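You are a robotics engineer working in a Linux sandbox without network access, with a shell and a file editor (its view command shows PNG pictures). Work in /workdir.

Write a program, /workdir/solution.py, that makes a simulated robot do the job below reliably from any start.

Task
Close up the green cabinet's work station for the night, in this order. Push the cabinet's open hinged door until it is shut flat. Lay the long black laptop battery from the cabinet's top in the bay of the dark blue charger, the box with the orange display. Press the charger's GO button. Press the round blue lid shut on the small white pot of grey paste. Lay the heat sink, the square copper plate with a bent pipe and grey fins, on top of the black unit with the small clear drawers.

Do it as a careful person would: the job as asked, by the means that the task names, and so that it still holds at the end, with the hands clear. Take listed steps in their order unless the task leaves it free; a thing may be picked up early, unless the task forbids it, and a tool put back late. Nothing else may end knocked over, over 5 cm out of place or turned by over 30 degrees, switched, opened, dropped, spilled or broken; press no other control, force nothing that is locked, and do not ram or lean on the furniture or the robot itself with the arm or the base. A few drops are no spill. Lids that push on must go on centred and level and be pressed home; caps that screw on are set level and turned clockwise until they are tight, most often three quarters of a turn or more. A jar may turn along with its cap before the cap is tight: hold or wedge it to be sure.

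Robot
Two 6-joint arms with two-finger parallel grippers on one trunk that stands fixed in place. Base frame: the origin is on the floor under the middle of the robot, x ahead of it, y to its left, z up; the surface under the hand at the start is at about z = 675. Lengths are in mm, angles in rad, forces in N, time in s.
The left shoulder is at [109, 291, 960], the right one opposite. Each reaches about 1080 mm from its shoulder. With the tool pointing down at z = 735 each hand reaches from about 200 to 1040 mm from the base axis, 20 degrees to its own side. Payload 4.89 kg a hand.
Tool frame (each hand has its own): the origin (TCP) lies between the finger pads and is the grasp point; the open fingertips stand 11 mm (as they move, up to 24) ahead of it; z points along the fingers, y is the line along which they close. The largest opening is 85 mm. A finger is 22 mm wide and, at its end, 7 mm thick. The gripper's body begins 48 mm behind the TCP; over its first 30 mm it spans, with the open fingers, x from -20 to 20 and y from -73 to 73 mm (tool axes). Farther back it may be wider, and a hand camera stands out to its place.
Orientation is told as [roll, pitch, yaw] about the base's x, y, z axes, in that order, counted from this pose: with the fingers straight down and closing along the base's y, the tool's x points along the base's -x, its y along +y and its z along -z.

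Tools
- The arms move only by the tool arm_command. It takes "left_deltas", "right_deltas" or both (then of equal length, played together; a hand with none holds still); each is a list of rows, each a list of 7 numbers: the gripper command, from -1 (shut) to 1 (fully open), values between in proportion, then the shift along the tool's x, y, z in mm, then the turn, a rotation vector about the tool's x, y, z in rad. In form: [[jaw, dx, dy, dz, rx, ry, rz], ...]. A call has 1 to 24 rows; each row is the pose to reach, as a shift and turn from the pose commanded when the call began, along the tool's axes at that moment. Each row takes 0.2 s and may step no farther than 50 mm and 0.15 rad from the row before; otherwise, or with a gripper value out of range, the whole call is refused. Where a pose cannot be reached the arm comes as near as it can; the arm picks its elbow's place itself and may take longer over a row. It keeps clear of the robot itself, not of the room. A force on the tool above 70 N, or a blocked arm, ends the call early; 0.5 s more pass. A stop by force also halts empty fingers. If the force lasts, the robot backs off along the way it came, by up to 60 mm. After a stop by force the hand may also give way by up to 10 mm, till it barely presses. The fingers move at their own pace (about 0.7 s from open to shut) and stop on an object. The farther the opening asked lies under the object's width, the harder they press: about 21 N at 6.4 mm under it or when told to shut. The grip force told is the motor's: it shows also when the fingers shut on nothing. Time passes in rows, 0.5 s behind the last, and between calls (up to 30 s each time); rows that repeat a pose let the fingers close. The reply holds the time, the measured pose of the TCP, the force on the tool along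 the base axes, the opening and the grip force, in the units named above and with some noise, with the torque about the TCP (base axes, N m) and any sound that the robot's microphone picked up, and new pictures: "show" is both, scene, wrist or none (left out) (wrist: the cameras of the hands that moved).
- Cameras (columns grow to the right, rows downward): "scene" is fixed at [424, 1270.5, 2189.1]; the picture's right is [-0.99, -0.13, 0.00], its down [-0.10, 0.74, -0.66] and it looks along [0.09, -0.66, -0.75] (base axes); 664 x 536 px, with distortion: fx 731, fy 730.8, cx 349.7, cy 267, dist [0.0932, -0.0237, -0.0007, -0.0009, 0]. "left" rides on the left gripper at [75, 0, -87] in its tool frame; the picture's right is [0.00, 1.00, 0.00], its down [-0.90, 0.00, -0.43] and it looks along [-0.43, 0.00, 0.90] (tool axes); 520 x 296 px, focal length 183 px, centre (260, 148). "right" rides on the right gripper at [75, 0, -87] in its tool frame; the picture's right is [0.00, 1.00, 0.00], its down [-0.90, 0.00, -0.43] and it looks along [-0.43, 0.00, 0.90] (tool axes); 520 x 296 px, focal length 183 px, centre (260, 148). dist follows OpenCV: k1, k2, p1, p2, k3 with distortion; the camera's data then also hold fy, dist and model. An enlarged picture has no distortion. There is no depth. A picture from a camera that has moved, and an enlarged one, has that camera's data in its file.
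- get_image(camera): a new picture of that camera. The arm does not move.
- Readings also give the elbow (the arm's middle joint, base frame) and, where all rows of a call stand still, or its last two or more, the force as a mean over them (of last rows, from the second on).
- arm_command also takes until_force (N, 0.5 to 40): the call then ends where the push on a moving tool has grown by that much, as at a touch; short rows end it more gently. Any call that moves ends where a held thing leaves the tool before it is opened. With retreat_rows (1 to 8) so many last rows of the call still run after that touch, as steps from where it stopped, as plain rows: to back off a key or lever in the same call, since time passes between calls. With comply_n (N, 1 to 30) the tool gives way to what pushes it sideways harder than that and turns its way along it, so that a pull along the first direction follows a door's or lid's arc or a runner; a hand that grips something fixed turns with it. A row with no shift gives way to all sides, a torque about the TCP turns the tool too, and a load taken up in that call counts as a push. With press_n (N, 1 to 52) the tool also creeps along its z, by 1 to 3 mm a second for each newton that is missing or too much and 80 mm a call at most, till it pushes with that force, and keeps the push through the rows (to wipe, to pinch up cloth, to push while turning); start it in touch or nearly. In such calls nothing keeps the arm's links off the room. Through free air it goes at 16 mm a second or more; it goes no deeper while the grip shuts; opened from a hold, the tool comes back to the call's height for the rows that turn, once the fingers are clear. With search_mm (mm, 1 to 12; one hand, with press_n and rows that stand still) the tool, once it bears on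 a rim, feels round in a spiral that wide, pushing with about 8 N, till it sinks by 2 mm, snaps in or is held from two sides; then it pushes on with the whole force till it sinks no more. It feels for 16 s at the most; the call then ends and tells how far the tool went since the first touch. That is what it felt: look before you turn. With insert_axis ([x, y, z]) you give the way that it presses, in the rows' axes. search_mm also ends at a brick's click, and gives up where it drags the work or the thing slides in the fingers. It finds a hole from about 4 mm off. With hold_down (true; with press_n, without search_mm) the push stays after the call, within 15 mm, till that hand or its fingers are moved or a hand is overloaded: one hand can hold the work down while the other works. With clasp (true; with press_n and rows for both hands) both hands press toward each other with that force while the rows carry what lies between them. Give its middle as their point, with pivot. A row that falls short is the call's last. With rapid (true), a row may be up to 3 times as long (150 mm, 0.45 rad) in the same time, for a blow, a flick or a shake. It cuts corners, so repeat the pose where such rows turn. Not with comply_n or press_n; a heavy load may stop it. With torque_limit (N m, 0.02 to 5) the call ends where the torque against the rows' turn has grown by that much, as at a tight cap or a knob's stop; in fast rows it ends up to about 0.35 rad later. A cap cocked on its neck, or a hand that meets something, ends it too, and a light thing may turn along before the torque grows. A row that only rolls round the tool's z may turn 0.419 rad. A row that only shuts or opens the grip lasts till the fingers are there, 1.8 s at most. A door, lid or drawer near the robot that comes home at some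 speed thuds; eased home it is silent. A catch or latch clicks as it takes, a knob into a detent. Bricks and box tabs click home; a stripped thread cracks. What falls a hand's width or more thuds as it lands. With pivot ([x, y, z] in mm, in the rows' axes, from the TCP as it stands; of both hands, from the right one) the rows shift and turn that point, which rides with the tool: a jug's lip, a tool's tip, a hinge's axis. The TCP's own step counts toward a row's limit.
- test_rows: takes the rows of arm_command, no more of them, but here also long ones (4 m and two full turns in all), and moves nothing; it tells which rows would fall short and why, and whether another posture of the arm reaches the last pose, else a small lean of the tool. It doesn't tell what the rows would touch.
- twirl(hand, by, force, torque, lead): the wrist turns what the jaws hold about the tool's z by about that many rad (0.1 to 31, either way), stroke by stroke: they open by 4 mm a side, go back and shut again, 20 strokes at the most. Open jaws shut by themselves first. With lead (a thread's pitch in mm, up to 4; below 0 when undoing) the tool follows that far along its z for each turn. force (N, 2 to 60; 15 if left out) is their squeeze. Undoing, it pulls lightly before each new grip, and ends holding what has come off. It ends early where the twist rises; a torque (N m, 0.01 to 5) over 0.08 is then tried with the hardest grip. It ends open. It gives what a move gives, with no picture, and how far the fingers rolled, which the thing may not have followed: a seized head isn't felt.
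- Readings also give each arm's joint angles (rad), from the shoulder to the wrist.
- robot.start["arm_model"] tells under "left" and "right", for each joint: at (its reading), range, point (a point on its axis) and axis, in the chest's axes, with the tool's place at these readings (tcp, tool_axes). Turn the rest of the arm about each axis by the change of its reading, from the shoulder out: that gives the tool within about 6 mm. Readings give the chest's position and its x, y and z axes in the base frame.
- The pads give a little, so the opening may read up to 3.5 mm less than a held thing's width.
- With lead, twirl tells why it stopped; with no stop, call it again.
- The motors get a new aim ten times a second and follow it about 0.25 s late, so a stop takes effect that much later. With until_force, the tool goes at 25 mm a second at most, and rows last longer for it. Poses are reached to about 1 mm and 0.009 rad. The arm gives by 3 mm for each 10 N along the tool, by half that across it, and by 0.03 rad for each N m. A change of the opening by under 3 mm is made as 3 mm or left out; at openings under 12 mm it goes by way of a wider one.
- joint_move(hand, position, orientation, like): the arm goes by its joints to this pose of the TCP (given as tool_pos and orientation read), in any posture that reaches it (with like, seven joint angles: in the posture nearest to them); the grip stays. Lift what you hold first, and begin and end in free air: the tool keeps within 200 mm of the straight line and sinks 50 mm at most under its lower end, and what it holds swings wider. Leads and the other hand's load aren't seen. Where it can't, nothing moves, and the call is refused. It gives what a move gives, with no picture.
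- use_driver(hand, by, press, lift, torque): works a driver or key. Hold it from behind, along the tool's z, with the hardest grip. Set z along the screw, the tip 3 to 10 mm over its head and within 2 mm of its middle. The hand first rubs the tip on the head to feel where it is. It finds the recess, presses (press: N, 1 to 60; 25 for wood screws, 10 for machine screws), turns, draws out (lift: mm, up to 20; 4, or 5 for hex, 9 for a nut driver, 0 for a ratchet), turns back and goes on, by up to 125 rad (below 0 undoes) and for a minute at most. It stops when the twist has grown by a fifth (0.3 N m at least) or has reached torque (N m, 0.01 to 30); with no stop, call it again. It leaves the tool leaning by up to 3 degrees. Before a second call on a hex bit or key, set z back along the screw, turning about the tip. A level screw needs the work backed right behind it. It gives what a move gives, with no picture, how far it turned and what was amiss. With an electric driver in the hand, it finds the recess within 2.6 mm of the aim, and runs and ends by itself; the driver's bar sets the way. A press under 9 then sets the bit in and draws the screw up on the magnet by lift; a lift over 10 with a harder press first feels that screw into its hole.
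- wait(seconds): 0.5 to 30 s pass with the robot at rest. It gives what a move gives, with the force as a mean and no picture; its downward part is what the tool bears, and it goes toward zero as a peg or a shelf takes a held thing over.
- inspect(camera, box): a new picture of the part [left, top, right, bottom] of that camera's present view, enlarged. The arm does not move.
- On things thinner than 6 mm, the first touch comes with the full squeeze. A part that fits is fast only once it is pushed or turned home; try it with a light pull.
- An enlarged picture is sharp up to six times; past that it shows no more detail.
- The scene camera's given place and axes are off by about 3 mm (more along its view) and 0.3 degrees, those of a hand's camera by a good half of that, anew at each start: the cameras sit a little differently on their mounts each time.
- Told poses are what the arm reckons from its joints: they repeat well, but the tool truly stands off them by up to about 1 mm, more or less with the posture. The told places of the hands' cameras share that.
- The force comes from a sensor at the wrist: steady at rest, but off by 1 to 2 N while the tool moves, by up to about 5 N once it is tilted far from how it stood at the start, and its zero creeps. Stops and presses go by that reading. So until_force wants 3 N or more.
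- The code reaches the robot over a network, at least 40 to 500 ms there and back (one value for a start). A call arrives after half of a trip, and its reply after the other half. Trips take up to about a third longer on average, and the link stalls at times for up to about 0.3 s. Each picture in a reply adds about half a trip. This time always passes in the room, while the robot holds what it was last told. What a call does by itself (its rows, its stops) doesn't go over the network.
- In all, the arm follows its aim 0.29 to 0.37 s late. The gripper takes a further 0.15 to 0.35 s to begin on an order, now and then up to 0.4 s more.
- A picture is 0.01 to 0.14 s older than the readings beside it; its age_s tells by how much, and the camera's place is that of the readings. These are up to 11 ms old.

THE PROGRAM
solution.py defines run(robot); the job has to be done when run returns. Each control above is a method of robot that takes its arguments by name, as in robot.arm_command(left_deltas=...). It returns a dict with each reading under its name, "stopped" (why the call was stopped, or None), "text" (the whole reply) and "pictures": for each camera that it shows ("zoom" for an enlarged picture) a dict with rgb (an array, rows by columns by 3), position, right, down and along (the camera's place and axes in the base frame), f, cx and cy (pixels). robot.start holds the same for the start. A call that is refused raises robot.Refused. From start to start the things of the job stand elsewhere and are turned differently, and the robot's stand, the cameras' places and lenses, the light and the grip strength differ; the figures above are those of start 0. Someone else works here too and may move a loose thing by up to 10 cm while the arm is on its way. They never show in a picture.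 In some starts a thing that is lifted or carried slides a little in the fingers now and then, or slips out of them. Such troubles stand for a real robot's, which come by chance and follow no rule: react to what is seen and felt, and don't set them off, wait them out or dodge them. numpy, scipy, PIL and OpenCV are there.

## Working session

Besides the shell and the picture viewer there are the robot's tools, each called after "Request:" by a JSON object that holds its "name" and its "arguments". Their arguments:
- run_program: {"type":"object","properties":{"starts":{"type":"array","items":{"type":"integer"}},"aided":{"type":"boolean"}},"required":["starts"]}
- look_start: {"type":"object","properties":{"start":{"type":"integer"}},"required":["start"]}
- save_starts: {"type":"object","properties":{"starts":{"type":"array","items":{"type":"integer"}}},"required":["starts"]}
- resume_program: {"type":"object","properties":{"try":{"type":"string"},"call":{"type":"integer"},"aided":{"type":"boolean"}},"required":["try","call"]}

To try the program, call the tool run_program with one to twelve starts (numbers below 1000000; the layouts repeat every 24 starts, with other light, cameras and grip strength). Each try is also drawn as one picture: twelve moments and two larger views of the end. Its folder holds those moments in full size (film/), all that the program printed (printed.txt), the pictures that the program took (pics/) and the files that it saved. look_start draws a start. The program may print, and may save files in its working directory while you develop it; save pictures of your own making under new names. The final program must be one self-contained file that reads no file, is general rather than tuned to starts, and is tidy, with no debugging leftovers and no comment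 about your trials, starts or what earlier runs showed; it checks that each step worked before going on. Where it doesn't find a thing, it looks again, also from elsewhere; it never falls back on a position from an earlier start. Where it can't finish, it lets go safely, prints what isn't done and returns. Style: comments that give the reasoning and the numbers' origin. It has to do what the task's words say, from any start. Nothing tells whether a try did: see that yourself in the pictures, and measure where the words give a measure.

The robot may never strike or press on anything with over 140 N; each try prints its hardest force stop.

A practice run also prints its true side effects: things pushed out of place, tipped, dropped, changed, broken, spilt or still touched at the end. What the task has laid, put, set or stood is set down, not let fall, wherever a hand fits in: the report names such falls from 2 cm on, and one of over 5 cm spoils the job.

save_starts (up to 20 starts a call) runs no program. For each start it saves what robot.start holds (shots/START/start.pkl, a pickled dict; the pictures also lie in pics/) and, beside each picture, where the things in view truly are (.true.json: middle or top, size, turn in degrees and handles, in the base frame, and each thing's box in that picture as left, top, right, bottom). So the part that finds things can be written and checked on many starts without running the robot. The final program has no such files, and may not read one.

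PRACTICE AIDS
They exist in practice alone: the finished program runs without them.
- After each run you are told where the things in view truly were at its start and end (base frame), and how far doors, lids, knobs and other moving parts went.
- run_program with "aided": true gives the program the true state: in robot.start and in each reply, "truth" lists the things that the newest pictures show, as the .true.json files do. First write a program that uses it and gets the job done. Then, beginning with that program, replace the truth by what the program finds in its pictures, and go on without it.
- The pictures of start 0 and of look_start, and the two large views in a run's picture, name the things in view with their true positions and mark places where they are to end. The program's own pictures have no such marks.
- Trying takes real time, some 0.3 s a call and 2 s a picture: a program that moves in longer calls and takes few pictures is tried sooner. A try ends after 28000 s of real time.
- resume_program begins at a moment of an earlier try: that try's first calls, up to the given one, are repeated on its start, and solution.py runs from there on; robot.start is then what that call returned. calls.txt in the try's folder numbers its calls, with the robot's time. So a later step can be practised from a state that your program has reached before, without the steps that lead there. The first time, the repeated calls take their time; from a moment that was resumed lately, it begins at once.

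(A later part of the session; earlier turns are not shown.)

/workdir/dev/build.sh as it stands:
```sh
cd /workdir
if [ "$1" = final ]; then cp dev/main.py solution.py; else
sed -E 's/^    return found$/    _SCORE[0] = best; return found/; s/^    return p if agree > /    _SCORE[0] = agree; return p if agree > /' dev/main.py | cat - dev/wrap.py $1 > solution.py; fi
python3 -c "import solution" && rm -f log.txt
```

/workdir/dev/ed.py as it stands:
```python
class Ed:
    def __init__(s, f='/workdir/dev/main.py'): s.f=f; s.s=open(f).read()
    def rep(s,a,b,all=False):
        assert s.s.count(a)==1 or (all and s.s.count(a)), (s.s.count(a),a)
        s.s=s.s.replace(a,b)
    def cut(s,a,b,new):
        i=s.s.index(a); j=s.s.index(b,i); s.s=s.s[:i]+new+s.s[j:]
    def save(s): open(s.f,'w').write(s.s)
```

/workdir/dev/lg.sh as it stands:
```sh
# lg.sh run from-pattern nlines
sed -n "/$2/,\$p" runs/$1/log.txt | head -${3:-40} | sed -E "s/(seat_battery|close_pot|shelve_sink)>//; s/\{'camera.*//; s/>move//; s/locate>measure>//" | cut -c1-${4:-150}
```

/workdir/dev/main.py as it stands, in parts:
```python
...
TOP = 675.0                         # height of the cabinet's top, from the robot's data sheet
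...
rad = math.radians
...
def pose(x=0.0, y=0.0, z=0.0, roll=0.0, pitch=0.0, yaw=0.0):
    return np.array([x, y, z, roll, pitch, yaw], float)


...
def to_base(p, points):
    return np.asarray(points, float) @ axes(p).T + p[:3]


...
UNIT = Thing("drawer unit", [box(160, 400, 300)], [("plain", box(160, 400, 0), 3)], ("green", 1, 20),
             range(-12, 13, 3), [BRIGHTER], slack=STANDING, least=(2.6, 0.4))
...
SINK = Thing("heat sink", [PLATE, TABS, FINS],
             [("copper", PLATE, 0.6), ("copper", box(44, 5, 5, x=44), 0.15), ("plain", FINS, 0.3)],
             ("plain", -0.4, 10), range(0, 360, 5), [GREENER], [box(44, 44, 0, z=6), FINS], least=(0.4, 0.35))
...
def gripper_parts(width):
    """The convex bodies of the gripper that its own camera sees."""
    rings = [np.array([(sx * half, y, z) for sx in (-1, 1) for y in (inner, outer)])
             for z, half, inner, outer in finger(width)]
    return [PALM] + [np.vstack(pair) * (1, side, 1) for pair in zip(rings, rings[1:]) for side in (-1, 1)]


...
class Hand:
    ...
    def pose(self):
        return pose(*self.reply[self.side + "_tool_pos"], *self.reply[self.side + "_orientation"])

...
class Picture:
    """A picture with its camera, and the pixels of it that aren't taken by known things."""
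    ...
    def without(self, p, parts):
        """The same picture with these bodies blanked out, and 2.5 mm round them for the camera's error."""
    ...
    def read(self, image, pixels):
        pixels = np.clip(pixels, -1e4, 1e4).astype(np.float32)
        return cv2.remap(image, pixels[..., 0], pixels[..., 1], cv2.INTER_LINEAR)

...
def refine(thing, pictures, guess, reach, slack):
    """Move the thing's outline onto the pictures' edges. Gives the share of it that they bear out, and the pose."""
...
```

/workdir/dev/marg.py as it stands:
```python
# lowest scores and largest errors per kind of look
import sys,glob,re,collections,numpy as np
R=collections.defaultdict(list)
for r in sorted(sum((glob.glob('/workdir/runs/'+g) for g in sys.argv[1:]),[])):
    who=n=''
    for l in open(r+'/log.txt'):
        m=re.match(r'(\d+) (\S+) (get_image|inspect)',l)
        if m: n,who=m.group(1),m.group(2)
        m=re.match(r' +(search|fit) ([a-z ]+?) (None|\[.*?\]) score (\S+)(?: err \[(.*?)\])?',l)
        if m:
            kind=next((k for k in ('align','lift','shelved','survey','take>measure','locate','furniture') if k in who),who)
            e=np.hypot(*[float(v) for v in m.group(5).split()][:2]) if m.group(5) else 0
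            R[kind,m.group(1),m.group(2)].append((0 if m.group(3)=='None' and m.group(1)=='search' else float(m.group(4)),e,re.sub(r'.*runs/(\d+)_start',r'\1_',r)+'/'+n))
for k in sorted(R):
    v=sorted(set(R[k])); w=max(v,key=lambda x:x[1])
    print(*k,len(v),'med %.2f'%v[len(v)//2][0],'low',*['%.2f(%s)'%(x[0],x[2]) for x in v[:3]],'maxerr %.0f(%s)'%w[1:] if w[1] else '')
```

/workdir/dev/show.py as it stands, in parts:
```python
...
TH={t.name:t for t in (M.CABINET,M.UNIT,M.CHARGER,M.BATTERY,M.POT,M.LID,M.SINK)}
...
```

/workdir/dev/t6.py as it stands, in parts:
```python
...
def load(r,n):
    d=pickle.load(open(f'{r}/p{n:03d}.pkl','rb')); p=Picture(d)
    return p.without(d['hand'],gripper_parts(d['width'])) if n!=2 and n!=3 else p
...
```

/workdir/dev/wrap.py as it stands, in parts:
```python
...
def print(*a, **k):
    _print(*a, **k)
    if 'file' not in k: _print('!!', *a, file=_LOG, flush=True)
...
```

```bash
cd /workdir; python3 dev/t22.py; sh dev/lg.sh 023_start78 'lower_battery>take>close_on' 32 210
```

```text
019_start45 dz -3.7 | x -0.7 z -3.1 | x  1.1 z -2.2 | pot z -0.3
019_start46 dz  4.3 | x  0.8 z  1.8 | x -1.4 z  0.5 | pot z 6.3
019_start47 dz -3.2 | x -2.2 z  2.3 | x -0.6 z  3.3 | pot z -0.7
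019_start48 dz -2.1 | x -1.4 z -2.2 | x -0.4 z -1.5 | pot z 0.1
019_start50 dz -3.6 | x -1.7 z -3.6 | x  0.1 z -2.4 | pot z -0.5
019_start51 dz -1.7 | x -0.8 z -2.2 | x  0.1 z -1.6 | pot z 1.3
019_start53 dz -3.2 | x -2.0 z -3.3 | x -0.6 z -2.3 | pot z 0.4
019_start54 dz -1.7 | x  0.1 z  5.7 | x  1.0 z  6.2 | pot z 1.3
019_start55 dz -3.1 | x -0.9 z -1.5 | x  0.0 z -1.6 | pot z -0.2
019_start58 dz -3.4 | x -1.4 z -4.9 | x  0.3 z -3.8 | pot z -0.4
019_start60 dz  0.6 | x -0.6 z  0.1 | x -0.9 z -0.0 | pot z 2.4
019_start61 dz -1.3 | x -1.0 z -2.1 | x -0.3 z -1.7 | pot z 1.2
023_start77 dz -0.6 | x -1.1 z -1.3 | x -0.8 z -1.1 | pot z 1.7
023_start78 dz  3.3 | x  1.5 z  7.0 | x -0.2 z  6.0 | pot z 5.8
023_start79 dz -0.3 | x -0.1 z -0.6 | x  0.0 z -0.5 | pot z 2.4
023_start80 dz -0.1 | x -0.7 z  1.8 | x -0.6 z  1.8 | pot z 2.8
023_start81 dz -1.7 | x -1.8 z -2.1 | x -0.9 z -1.6 | pot z 0.9
023_start82 dz -1.7 | x -1.7 z -2.5 | x -0.9 z -1.9 | pot z 1.6
023_start83 dz -6.0 | x -3.5 z -5.0 | x -0.5 z -3.0 | pot z -1.8
023_start84 dz  2.4 | x  1.5 z  1.5 | x  0.3 z  0.8 | pot z 4.7
25 44.8 lower_battery>take>close_on 3 [816.1 209.7 734.8 0.0 -20.0 -108.7] F [-0.3, 0.2, -0.4] w 63.4 0.0 
26 47.3 lower_battery>take>close_on>feel 8 [813.0 199.3 706.7 0.0 -20.0 -108.7] F [-0.2, 0.1, -0.5] w 63.4 0.1 
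27 49.4 lower_battery>take>close_on>grip 3 [813.0 199.3 706.8 0.0 -20.0 -108.6] F [-0.2, -0.1, -0.2] w 49.9 36.7 
28 51.8 lower_battery>take>pull 8 [834.9 266.9 715.5 -0.1 -19.8 -108.6] F [-0.3, 0.2, -2.9] w 49.9 36.6 
29 53.3 lower_battery>take>pull>feel 3 [835.6 266.1 712.3 -0.1 -19.8 -108.6] F [-0.7, 0.3, -1.5] w 49.9 36.4 TOUCH
30 55.1 lower_battery>take>pull>release>grip 3 [835.5 266.1 712.4 -0.1 -19.8 -108.6] F [-0.2, -0.2, -0.1] w 62.4 0.0 
31 56.4 lower_battery>take>pull>release 2 [835.0 266.2 757.1 -0.1 -19.8 -108.6] F [-0.3, 0.1, -1.3] w 62.4 0.0 
32 62.4 lower_battery>take>locate>travel 24 [772.2 231.5 836.0 -0.3 2.2 39.9] F [-0.1, 0.0, -0.8] w 62.4 0.1 
33 64.2 lower_battery>take>locate>travel 5 [832.3 226.9 846.8 0.0 5.4 59.9] F [-0.6, 0.0, -0.4] w 62.4 0.0 
34 66.1 lower_battery>take>locate>travel>grip 3 [832.3 227.0 846.7 -0.1 5.3 59.9] F [-0.5, 0.0, -0.3] w 85.1 0.1 
35 lower_battery>take>look inspect 
      search battery [809.3 187.8 675.0 0.0 -0.0 71.5] score 0.79 err [ 0.3  1.8 -3.5] yaw 71.0 tilt 2
      search battery [809.3 187.8 675.0 0.0 -0.0 71.5] score 0.79 err [ 0.3  1.8 -3.5] yaw 71.0 tilt 2
      fit battery [808.5 186.2 675.5 -0.1 -0.6 71.5] score 0.89 err [-0.6  0.1 -3.1] yaw 71.0 tilt 2
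36 72.3 lower_battery>take>travel 24 [757.8 214.7 783.6 0.0 -9.7 -101.1] F [-0.1, 0.2, 0.1] w 66.6 0.0 
37 73.8 lower_battery>take>travel 3 [817.1 214.1 781.3 -0.1 -10.4 -108.3] F [0.0, 0.1, -0.5] w 66.6 0.0 
38 lower_battery>take>measure>look inspect 
      search battery [810.2 185.4 675.0 0.0 -0.0 71.5] score 0.75 err [ 1.2 -0.6 -3.5] yaw 71.0 tilt 2
      search battery [810.2 185.5 675.0 0.0 -0.0 71.5] score 0.75 err [ 1.2 -0.5 -3.5] yaw 71.0 tilt 2
      fit battery [810.0 187.4 678.2 -0.2 -0.6 71.5] score 0.95 err [ 0.9  1.4 -0.3] yaw 71.0 tilt 2
39 75.8 lower_battery>take>close_on 3 [816.0 207.4 731.9 0.0 -10.3 -108.3] F [-0.1, 0.2, -0.2] w 66.6 0.1 
40 78.2 lower_battery>take>close_on>feel 8 [814.5 202.4 702.0 0.0 -10.3 -108.3] F [-0.2, 0.4, 0.2] w 66.6 0.0 
41 80.3 lower_battery>take>close_on>grip 3 [814.6 202.5 701.9 -0.1 -10.3 -108.2] F [0.1, 0.2, 0.3] w 49.9 36.8 
42 81.5 lower_battery>take>lift 2 [812.1 202.7 706.0 0.0 -10.2 -108.3] F [0.5, -0.2, -4.0] w 49.9 36.4 
43 83.3 lower_battery>take>lift 4 [811.6 202.3 729.3 -0.1 -10.2 -108.3] F [-0.2, 0.1, -3.6] w 49.9 36.7 
44 lower_battery>take>lift>look get_image 
      fit battery [807.5 189.0 707.5 0.0 -2.5 71.3] score 0.97 err [1.4 2.6 0.9] yaw 71.0 tilt 2
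45 89.8 lower_battery>carry>travel 24 [661.7 115.1 760.0 -0.2 -11.7 29.1] F [0.1, -0.7, -3.5] w 49.9 36.5 
46 92.4 lower_battery>carry>travel 9 [655.1 75.9 740.5 -0.1 -12.4 90.1] F [0.3, -0.7, -2.9] w 49.9 36.1 
47 lower_battery>align>look inspect 
      fit battery [654.1 93.2 719.6 0.0 -1.0 -90.0] score 0.97 err [-0.9 -0.6  7.1] yaw -90.0 tilt 3
      fit charger [635.5 150.6 675.1 -0.0 -0.0 -0.3] score 0.55 err [-2.5  0.6  0.1] yaw -90.0 tilt 0
```

```bash
cd /workdir; sh dev/lg.sh 023_start78 '^47 ' 30 210; sh dev/lg.sh 019_start54 'lower_battery>align' 16 210; python3 dev/show.py dev/m.png 2 1.5 runs/023_start78/p047.pkl 'runs/023_start78/p047.pkl!'
```

```text
47 lower_battery>align>look inspect 
      fit battery [654.1 93.2 719.6 0.0 -1.0 -90.0] score 0.97 err [-0.9 -0.6  7.1] yaw -90.0 tilt 3
      fit charger [635.5 150.6 675.1 -0.0 -0.0 -0.3] score 0.55 err [-2.5  0.6  0.1] yaw -90.0 tilt 0
48 94.4 lower_battery 3 [652.5 141.1 746.2 0.0 -21.0 90.2] F [0.4, -1.6, -2.6] w 49.9 36.2 
49 96.0 lower_battery>feel 6 [652.7 140.8 739.7 0.0 -21.0 90.2] F [0.6, -1.4, -1.9] w 49.9 36.6 TOUCH
50 97.0 lower_battery 1 [652.5 141.1 746.5 -0.2 -21.5 89.8] F [0.7, -1.0, -2.8] w 49.9 36.9 
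51 98.0 lower_battery 1 [655.8 141.3 746.8 -0.2 -21.5 89.8] F [0.6, -0.8, -2.7] w 49.9 36.1 
52 100.1 lower_battery>feel 6 [655.9 141.8 728.7 -0.2 -21.5 89.7] F [0.3, -1.3, -1.0] w 49.9 36.3 TOUCH
53 101.2 lower_battery>slide 1 [655.8 141.9 728.9 -0.3 -21.5 89.8] F [0.7, -1.1, -2.1] w 49.9 36.5 
54 103.2 lower_battery>slide>feel 6 [656.0 125.8 729.9 -0.3 -21.5 89.8] F [0.5, -1.3, -3.2] w 49.9 36.3 TOUCH
55 104.5 lower_battery>feel 4 [656.0 127.2 728.8 -0.2 -20.2 89.8] F [0.4, -0.4, -2.0] w 49.9 37.0 TOUCH
56 106.3 lower_battery>leave_in_bay>grip 3 [656.0 127.1 728.9 -0.2 -20.2 89.8] F [0.1, -0.9, 0.4] w 58.2 0.2 
57 107.8 lower_battery>leave_in_bay 3 [649.0 126.9 729.1 -0.2 -20.2 89.8] F [2.7, -0.5, -0.1] w 58.9 0.6 
58 109.6 lower_battery>leave_in_bay 5 [662.1 126.9 729.4 0.0 -20.2 89.7] F [-2.2, -1.8, 1.1] w 58.9 1.4 
59 111.1 lower_battery>leave_in_bay 3 [656.6 126.5 729.7 -0.2 -20.2 89.8] F [1.1, -1.3, -0.3] w 58.2 0.1 
60 112.1 lower_battery>leave_in_bay 1 [656.0 126.9 774.0 -0.2 -20.2 89.8] F [0.7, -1.2, -0.1] w 58.2 0.1 
61 116.2 locate>travel 15 [677.7 149.3 877.1 -0.1 4.8 -0.1] F [0.1, -0.7, 0.0] w 58.2 0.1 
62 118.2 locate>travel>grip 3 [677.7 149.4 877.2 -0.1 4.9 -0.1] F [0.1, -0.5, -0.4] w 85.1 0.1 
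63 look inspect 
      search charger [638.9 146.0 675.1 -0.0 -0.0 -0.3] score 1.12 err [-0.1 -0.   0.1] yaw -90.0 tilt 0
      search charger [638.3 147.4 675.0 0.0 -0.0 -0.3] score 1.13 err [-0.7  1.4  0. ] yaw -90.0 tilt 0
      fit charger [638.8 147.2 677.6 -0.1 -0.0 -0.5] score 0.95 err [-0.2  1.3  2.6] yaw -90.0 tilt 0
      search battery [654.1 152.5 705.1 0.0 -0.0 -90.3] score 0.81 err [-3.9  4.5 11.6] yaw -90.0 tilt 0
      search battery [654.1 152.4 705.0 0.0 -0.0 -90.3] score 0.81 err [-3.9  4.4 11.5] yaw -90.0 tilt 0
      fit battery None score 0.45 
64 121.3 touch>travel 3 [654.0 67.1 780.5 0.1 -0.1 0.3] F [0.0, -0.5, 0.4] w 0.0 28.4 
65 122.3 touch 1 [654.3 67.1 754.2 0.0 -0.1 0.3] F [-0.4, 0.5, 0.8] w 0.0 28.8 
66 124.5 touch>feel 6 [654.3 66.8 735.9 0.0 -0.1 0.3] F [-0.4, 0.1, 2.1] w 0.0 27.6 TOUCH
67 125.6 move 1 [654.1 67.1 770.5 0.0 -0.2 0.3] F [-0.2, -0.1, -0.7] w 0.0 27.9 
68 127.2 touch>travel 4 [656.5 227.0 781.4 -0.2 -0.2 0.3] F [0.4, -0.5, -0.2] w 0.0 27.6 
62 lower_battery>align>look inspect 
      fit battery [660.8 92.6 717.3 0.1 0.7 -90.1] err [1.8 3.5 5.8] yaw -90.0 tilt 3
      fit charger [639.6 144.1 675.0 0.0 -0.0 0.0] err [ 1.6 -5.9  0. ] yaw -90.0 tilt 0
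63 136.6 lower_battery 3 [653.6 134.8 750.2 -0.1 -19.5 89.9] F [0.0, 0.6, -3.1] w 49.9 41.6 
64 139.0 lower_battery>feel 6 [653.6 134.9 730.8 -0.1 -19.4 89.9] F [0.2, 0.6, -1.8] w 49.9 41.4 TOUCH
65 140.2 lower_battery>slide 1 [653.2 134.3 731.5 -0.1 -19.5 89.9] F [-0.2, 0.2, -2.5] w 49.9 41.0 
66 141.9 lower_battery>slide>feel 6 [653.4 130.2 731.4 -0.2 -19.5 89.9] F [-0.1, 0.5, -2.8] w 49.9 41.3 TOUCH
67 143.4 lower_battery>feel 4 [653.5 131.5 728.7 0.0 -16.6 89.8] F [0.3, 0.7, -2.6] w 49.9 41.2 TOUCH
68 145.5 lower_battery>leave_in_bay>grip 3 [653.4 131.7 728.8 -0.1 -15.5 89.8] F [0.3, 0.5, 0.1] w 58.3 0.0 
69 147.1 lower_battery>leave_in_bay 3 [647.1 131.3 728.6 -0.2 -15.5 89.8] F [3.3, 0.8, -0.2] w 58.7 1.5 
70 149.2 lower_battery>leave_in_bay 5 [659.7 131.2 728.8 0.0 -15.5 89.8] F [-1.1, 0.5, 0.5] w 58.7 0.6 
71 150.8 lower_battery>leave_in_bay 3 [653.1 131.3 729.1 -0.1 -15.5 89.8] F [0.1, -0.1, 0.1] w 58.3 0.0 
72 152.0 lower_battery>leave_in_bay 1 [652.6 131.8 773.4 -0.1 -15.5 89.8] F [0.3, 1.0, -0.4] w 58.3 0.0 
73 156.0 locate>travel 14 [680.7 146.2 876.6 -1.0 5.1 -0.3] F [-0.1, 0.8, 0.8] w 58.3 0.2 
74 158.0 locate>travel>grip 3 [680.4 146.0 876.7 -1.0 5.1 -0.2] F [0.0, 0.9, 0.4] w 85.1 0.0 
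75 look inspect 
```

View /workdir/dev/m.png

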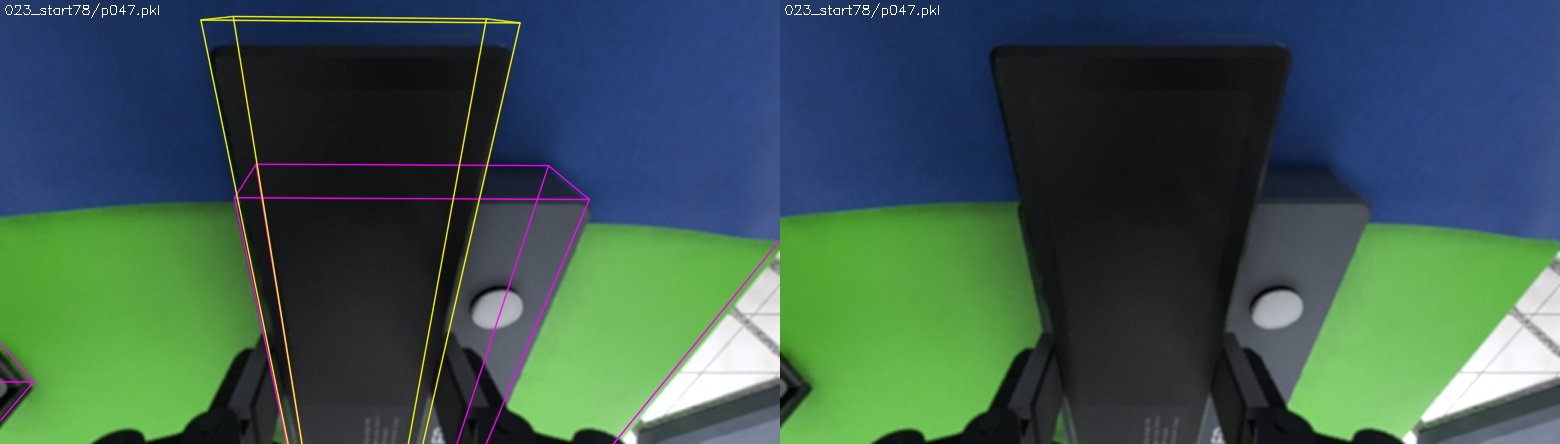

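```bash
cd /workdir; cat > dev/t23.py <<'E'
import sys,pickle,glob,re; sys.path.insert(0,'/workdir/dev')
import main
from main import *
from show import TH
from multiprocessing import Pool
N={'charger':'battery charger','battery':'high-capacity spare battery','pot':'thermal paste pot','lid':'paste pot lid','heat sink':'copper heat sink'}
def one(r):
    L=open(r+'/log.txt').read(); out=[]
    for m in re.finditer(r'(\d+) \S*(?:locate|take)>(?:measure>)?look inspect.*\n(?: +search .*\n)* +fit ([a-z ]+?) (\[.*?\]) score \S+(?: err \[(.*?)\])?|(\d+) \S*locate>measure>look inspect.*\n(?: +search .*\n)* +fit ([a-z ]+?) (\[.*?\])',L):
        n=m.group(1) or m.group(5); name=m.group(2) or m.group(6); g=np.array([float(v) for v in (m.group(3) or m.group(7))[1:-1].split()])
        d=pickle.load(open('%s/p%03d.pkl'%(r,int(n)),'rb')); at={TH[k]:v for k,v in d['at'].items()}
        if g[2]>TOP+8: continue
        th=TH[name]; T={t['name']:np.array(t.get('centre',[0,0,0])) for t in d['truth']}
        if N[name] not in T: continue
        pic=Picture(d).without(d['hand'],gripper_parts(d['width'])).without(at[UNIT],UNIT.parts)
        g=pose(g[0]+2,g[1]-2,TOP,yaw=rad(g[5])); row=[name,r[5:]+'/'+n]
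        for z in (1.5,3,4):
            a,p=refine(th,[pic],g,10,(z,*th.slack[1:]))
            mid=th.middle if th is not SINK else (28.5,35,5.5)
            e=to_base(p,mid)-T[N[name]]
            row+=[a,np.hypot(*e[:2])]
        out.append(row)
    return out
R=sum(Pool().map(one,sorted(glob.glob('runs/02[23]*')+glob.glob('runs/019*'))),[])
for name in N:
    v=np.array([r[2:] for r in R if r[0]==name])
    print(name,len(v),*['| z%s low %s err mean %.1f max %.1f'%(z,np.sort(v[:,2*k])[:3].round(2),v[:,2*k+1].mean(),v[:,2*k+1].max()) for k,z in enumerate((1.5,3,4))])
E
python3 dev/t23.py
```

```text
charger 64 | z1.5 low [0.76 0.77 0.8 ] err mean 2.4 max 4.9 | z3 low [0.75 0.79 0.8 ] err mean 2.4 max 4.9 | z4 low [0.76 0.79 0.8 ] err mean 2.4 max 4.9
battery 79 | z1.5 low [0.69 0.79 0.79] err mean 2.8 max 6.9 | z3 low [0.69 0.81 0.83] err mean 2.8 max 7.4 | z4 low [0.69 0.81 0.81] err mean 2.8 max 7.5
pot 30 | z1.5 low [0.55 0.57 0.65] err mean 2.2 max 4.9 | z3 low [0.92 1.   1.  ] err mean 2.2 max 4.8 | z4 low [0.92 1.   1.  ] err mean 2.2 max 4.8
lid 38 | z1.5 low [0.73 1.   1.  ] err mean 2.2 max 4.8 | z3 low [0.87 0.99 1.  ] err mean 2.2 max 4.7 | z4 low [0.85 1.   1.  ] err mean 2.2 max 4.7
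heat sink 53 | z1.5 low [0.65 0.66 0.67] err mean 2.2 max 5.2 | z3 low [0.66 0.66 0.66] err mean 2.2 max 5.2 | z4 low [0.66 0.67 0.67] err mean 2.2 max 5.2
```

```bash
cd /workdir; python3 - <<'E'
import sys; sys.path.insert(0,'dev')
from ed import Ed
e=Ed(); e.rep("slack=(1.5, 0.005, 0.005),","slack=(3, 0.005, 0.005),"); e.save()
E
python3 dev/marg.py '023*' | cut -c1-170; sh dev/build.sh; python3 -m pyflakes dev/main.py 2>&1 | head; awk 'length>120' dev/main.py | wc -l; awk 'length>125' dev/main.py
```

```text
align fit battery 8 med 0.99 low 0.63(023_83/43) 0.64(023_77/47) 0.97(023_78/47) maxerr 6(023_83/43)
align fit charger 8 med 0.60 low 0.48(023_79/43) 0.55(023_78/47) 0.58(023_82/44) maxerr 3(023_77/47)
align fit lid 8 med 1.00 low 1.00(023_80/106) 1.00(023_83/92) 1.00(023_77/90) maxerr 4(023_78/102)
align fit pot 8 med 1.00 low 1.00(023_80/106) 1.00(023_77/90) 1.00(023_83/92) maxerr 3(023_81/89)
furniture fit cabinet 8 med 0.57 low 0.47(023_81/7) 0.47(023_83/7) 0.48(023_82/7) 
furniture fit drawer unit 8 med 0.89 low 0.63(023_83/8) 0.84(023_78/8) 0.85(023_80/8) 
furniture search cabinet 16 med 0.66 low 0.54(023_79/3) 0.64(023_81/3) 0.64(023_82/3) 
furniture search drawer unit 8 med 3.39 low 3.31(023_80/7) 3.38(023_78/7) 3.39(023_77/7) 
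lift fit battery 8 med 0.96 low 0.83(023_79/41) 0.95(023_77/45) 0.95(023_82/41) maxerr 6(023_83/41)
lift fit lid 8 med 1.00 low 1.00(023_80/104) 1.00(023_83/90) 1.00(023_78/100) maxerr 4(023_84/94)
locate fit battery 26 med 0.86 low 0.45(023_78/63) 0.46(023_77/60) 0.47(023_80/53) maxerr 6(023_82/57)
locate fit charger 17 med 0.96 low 0.95(023_78/63) 0.95(023_83/20) 0.95(023_77/60) maxerr 4(023_79/20)
locate fit heat sink 11 med 0.77 low 0.55(023_78/117) 0.66(023_84/111) 0.69(023_83/107) maxerr 3(023_79/101)
locate fit lid 11 med 1.00 low 0.49(023_78/87) 0.50(023_78/80) 0.50(023_78/82) maxerr 4(023_84/83)
locate fit pot 8 med 1.00 low 0.55(023_78/93) 0.65(023_84/87) 0.90(023_80/97) maxerr 3(023_84/87)
locate search battery 39 med 0.75 low 0.62(023_80/22) 0.63(023_80/34) 0.63(023_83/34) maxerr 9(023_83/62)
locate search charger 34 med 1.10 low 1.06(023_83/62) 1.06(023_77/60) 1.06(023_83/20) maxerr 6(023_83/20)
locate search heat sink 22 med 0.87 low 0.82(023_82/102) 0.82(023_84/111) 0.82(023_82/102) maxerr 4(023_82/102)
locate search lid 22 med 0.79 low 0.73(023_83/79) 0.75(023_83/79) 0.76(023_82/74) maxerr 4(023_83/79)
locate search pot 15 med 0.84 low 0.80(023_79/77) 0.81(023_83/83) 0.82(023_83/83) maxerr 4(023_79/77)
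shelved search heat sink 11 med 0.65 low 0.00(023_79/113) 0.00(023_79/127) 0.00(023_80/132) maxerr 8(023_84/125)
survey search battery 9 med 0.66 low 0.55(023_80/18) 0.59(023_84/18) 0.61(023_82/18) maxerr 8(023_80/51)
survey search charger 9 med 1.08 low 1.06(023_80/51) 1.07(023_77/18) 1.07(023_83/18) maxerr 4(023_84/18)
survey search heat sink 29 med 0.63 low 0.55(023_82/100) 0.55(023_82/18) 0.56(023_82/72) maxerr 4(023_78/18)
survey search lid 18 med 0.62 low 0.57(023_82/72) 0.58(023_83/77) 0.59(023_78/18) maxerr 4(023_84/18)
survey search pot 17 med 0.89 low 0.86(023_80/51) 0.87(023_80/18) 0.87(023_80/95) maxerr 4(023_84/85)
take>measure fit battery 16 med 0.96 low 0.69(023_84/34) 0.88(023_82/36) 0.88(023_82/24) maxerr 7(023_83/24)
take>measure fit heat sink 11 med 0.80 low 0.55(023_78/119) 0.66(023_80/138) 0.66(023_80/123) maxerr 4(023_81/106)
take>measure fit lid 8 med 1.00 low 0.51(023_78/95) 0.71(023_84/89) 0.98(023_83/85) maxerr 3(023_81/82)
take>measure search battery 24 med 0.70 low 0.00(023_77/25) 0.00(023_81/24) 0.00(023_84/34) maxerr 6(023_84/46)
take>measure search heat sink 22 med 0.84 low 0.67(023_84/113) 0.68(023_84/113) 0.69(023_82/104) maxerr 6(023_84/113)
take>measure search lid 16 med 0.81 low 0.75(023_83/85) 0.76(023_83/85) 0.79(023_82/80) maxerr 4(023_81/82)
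python3.13: No module named pyflakes
11
```

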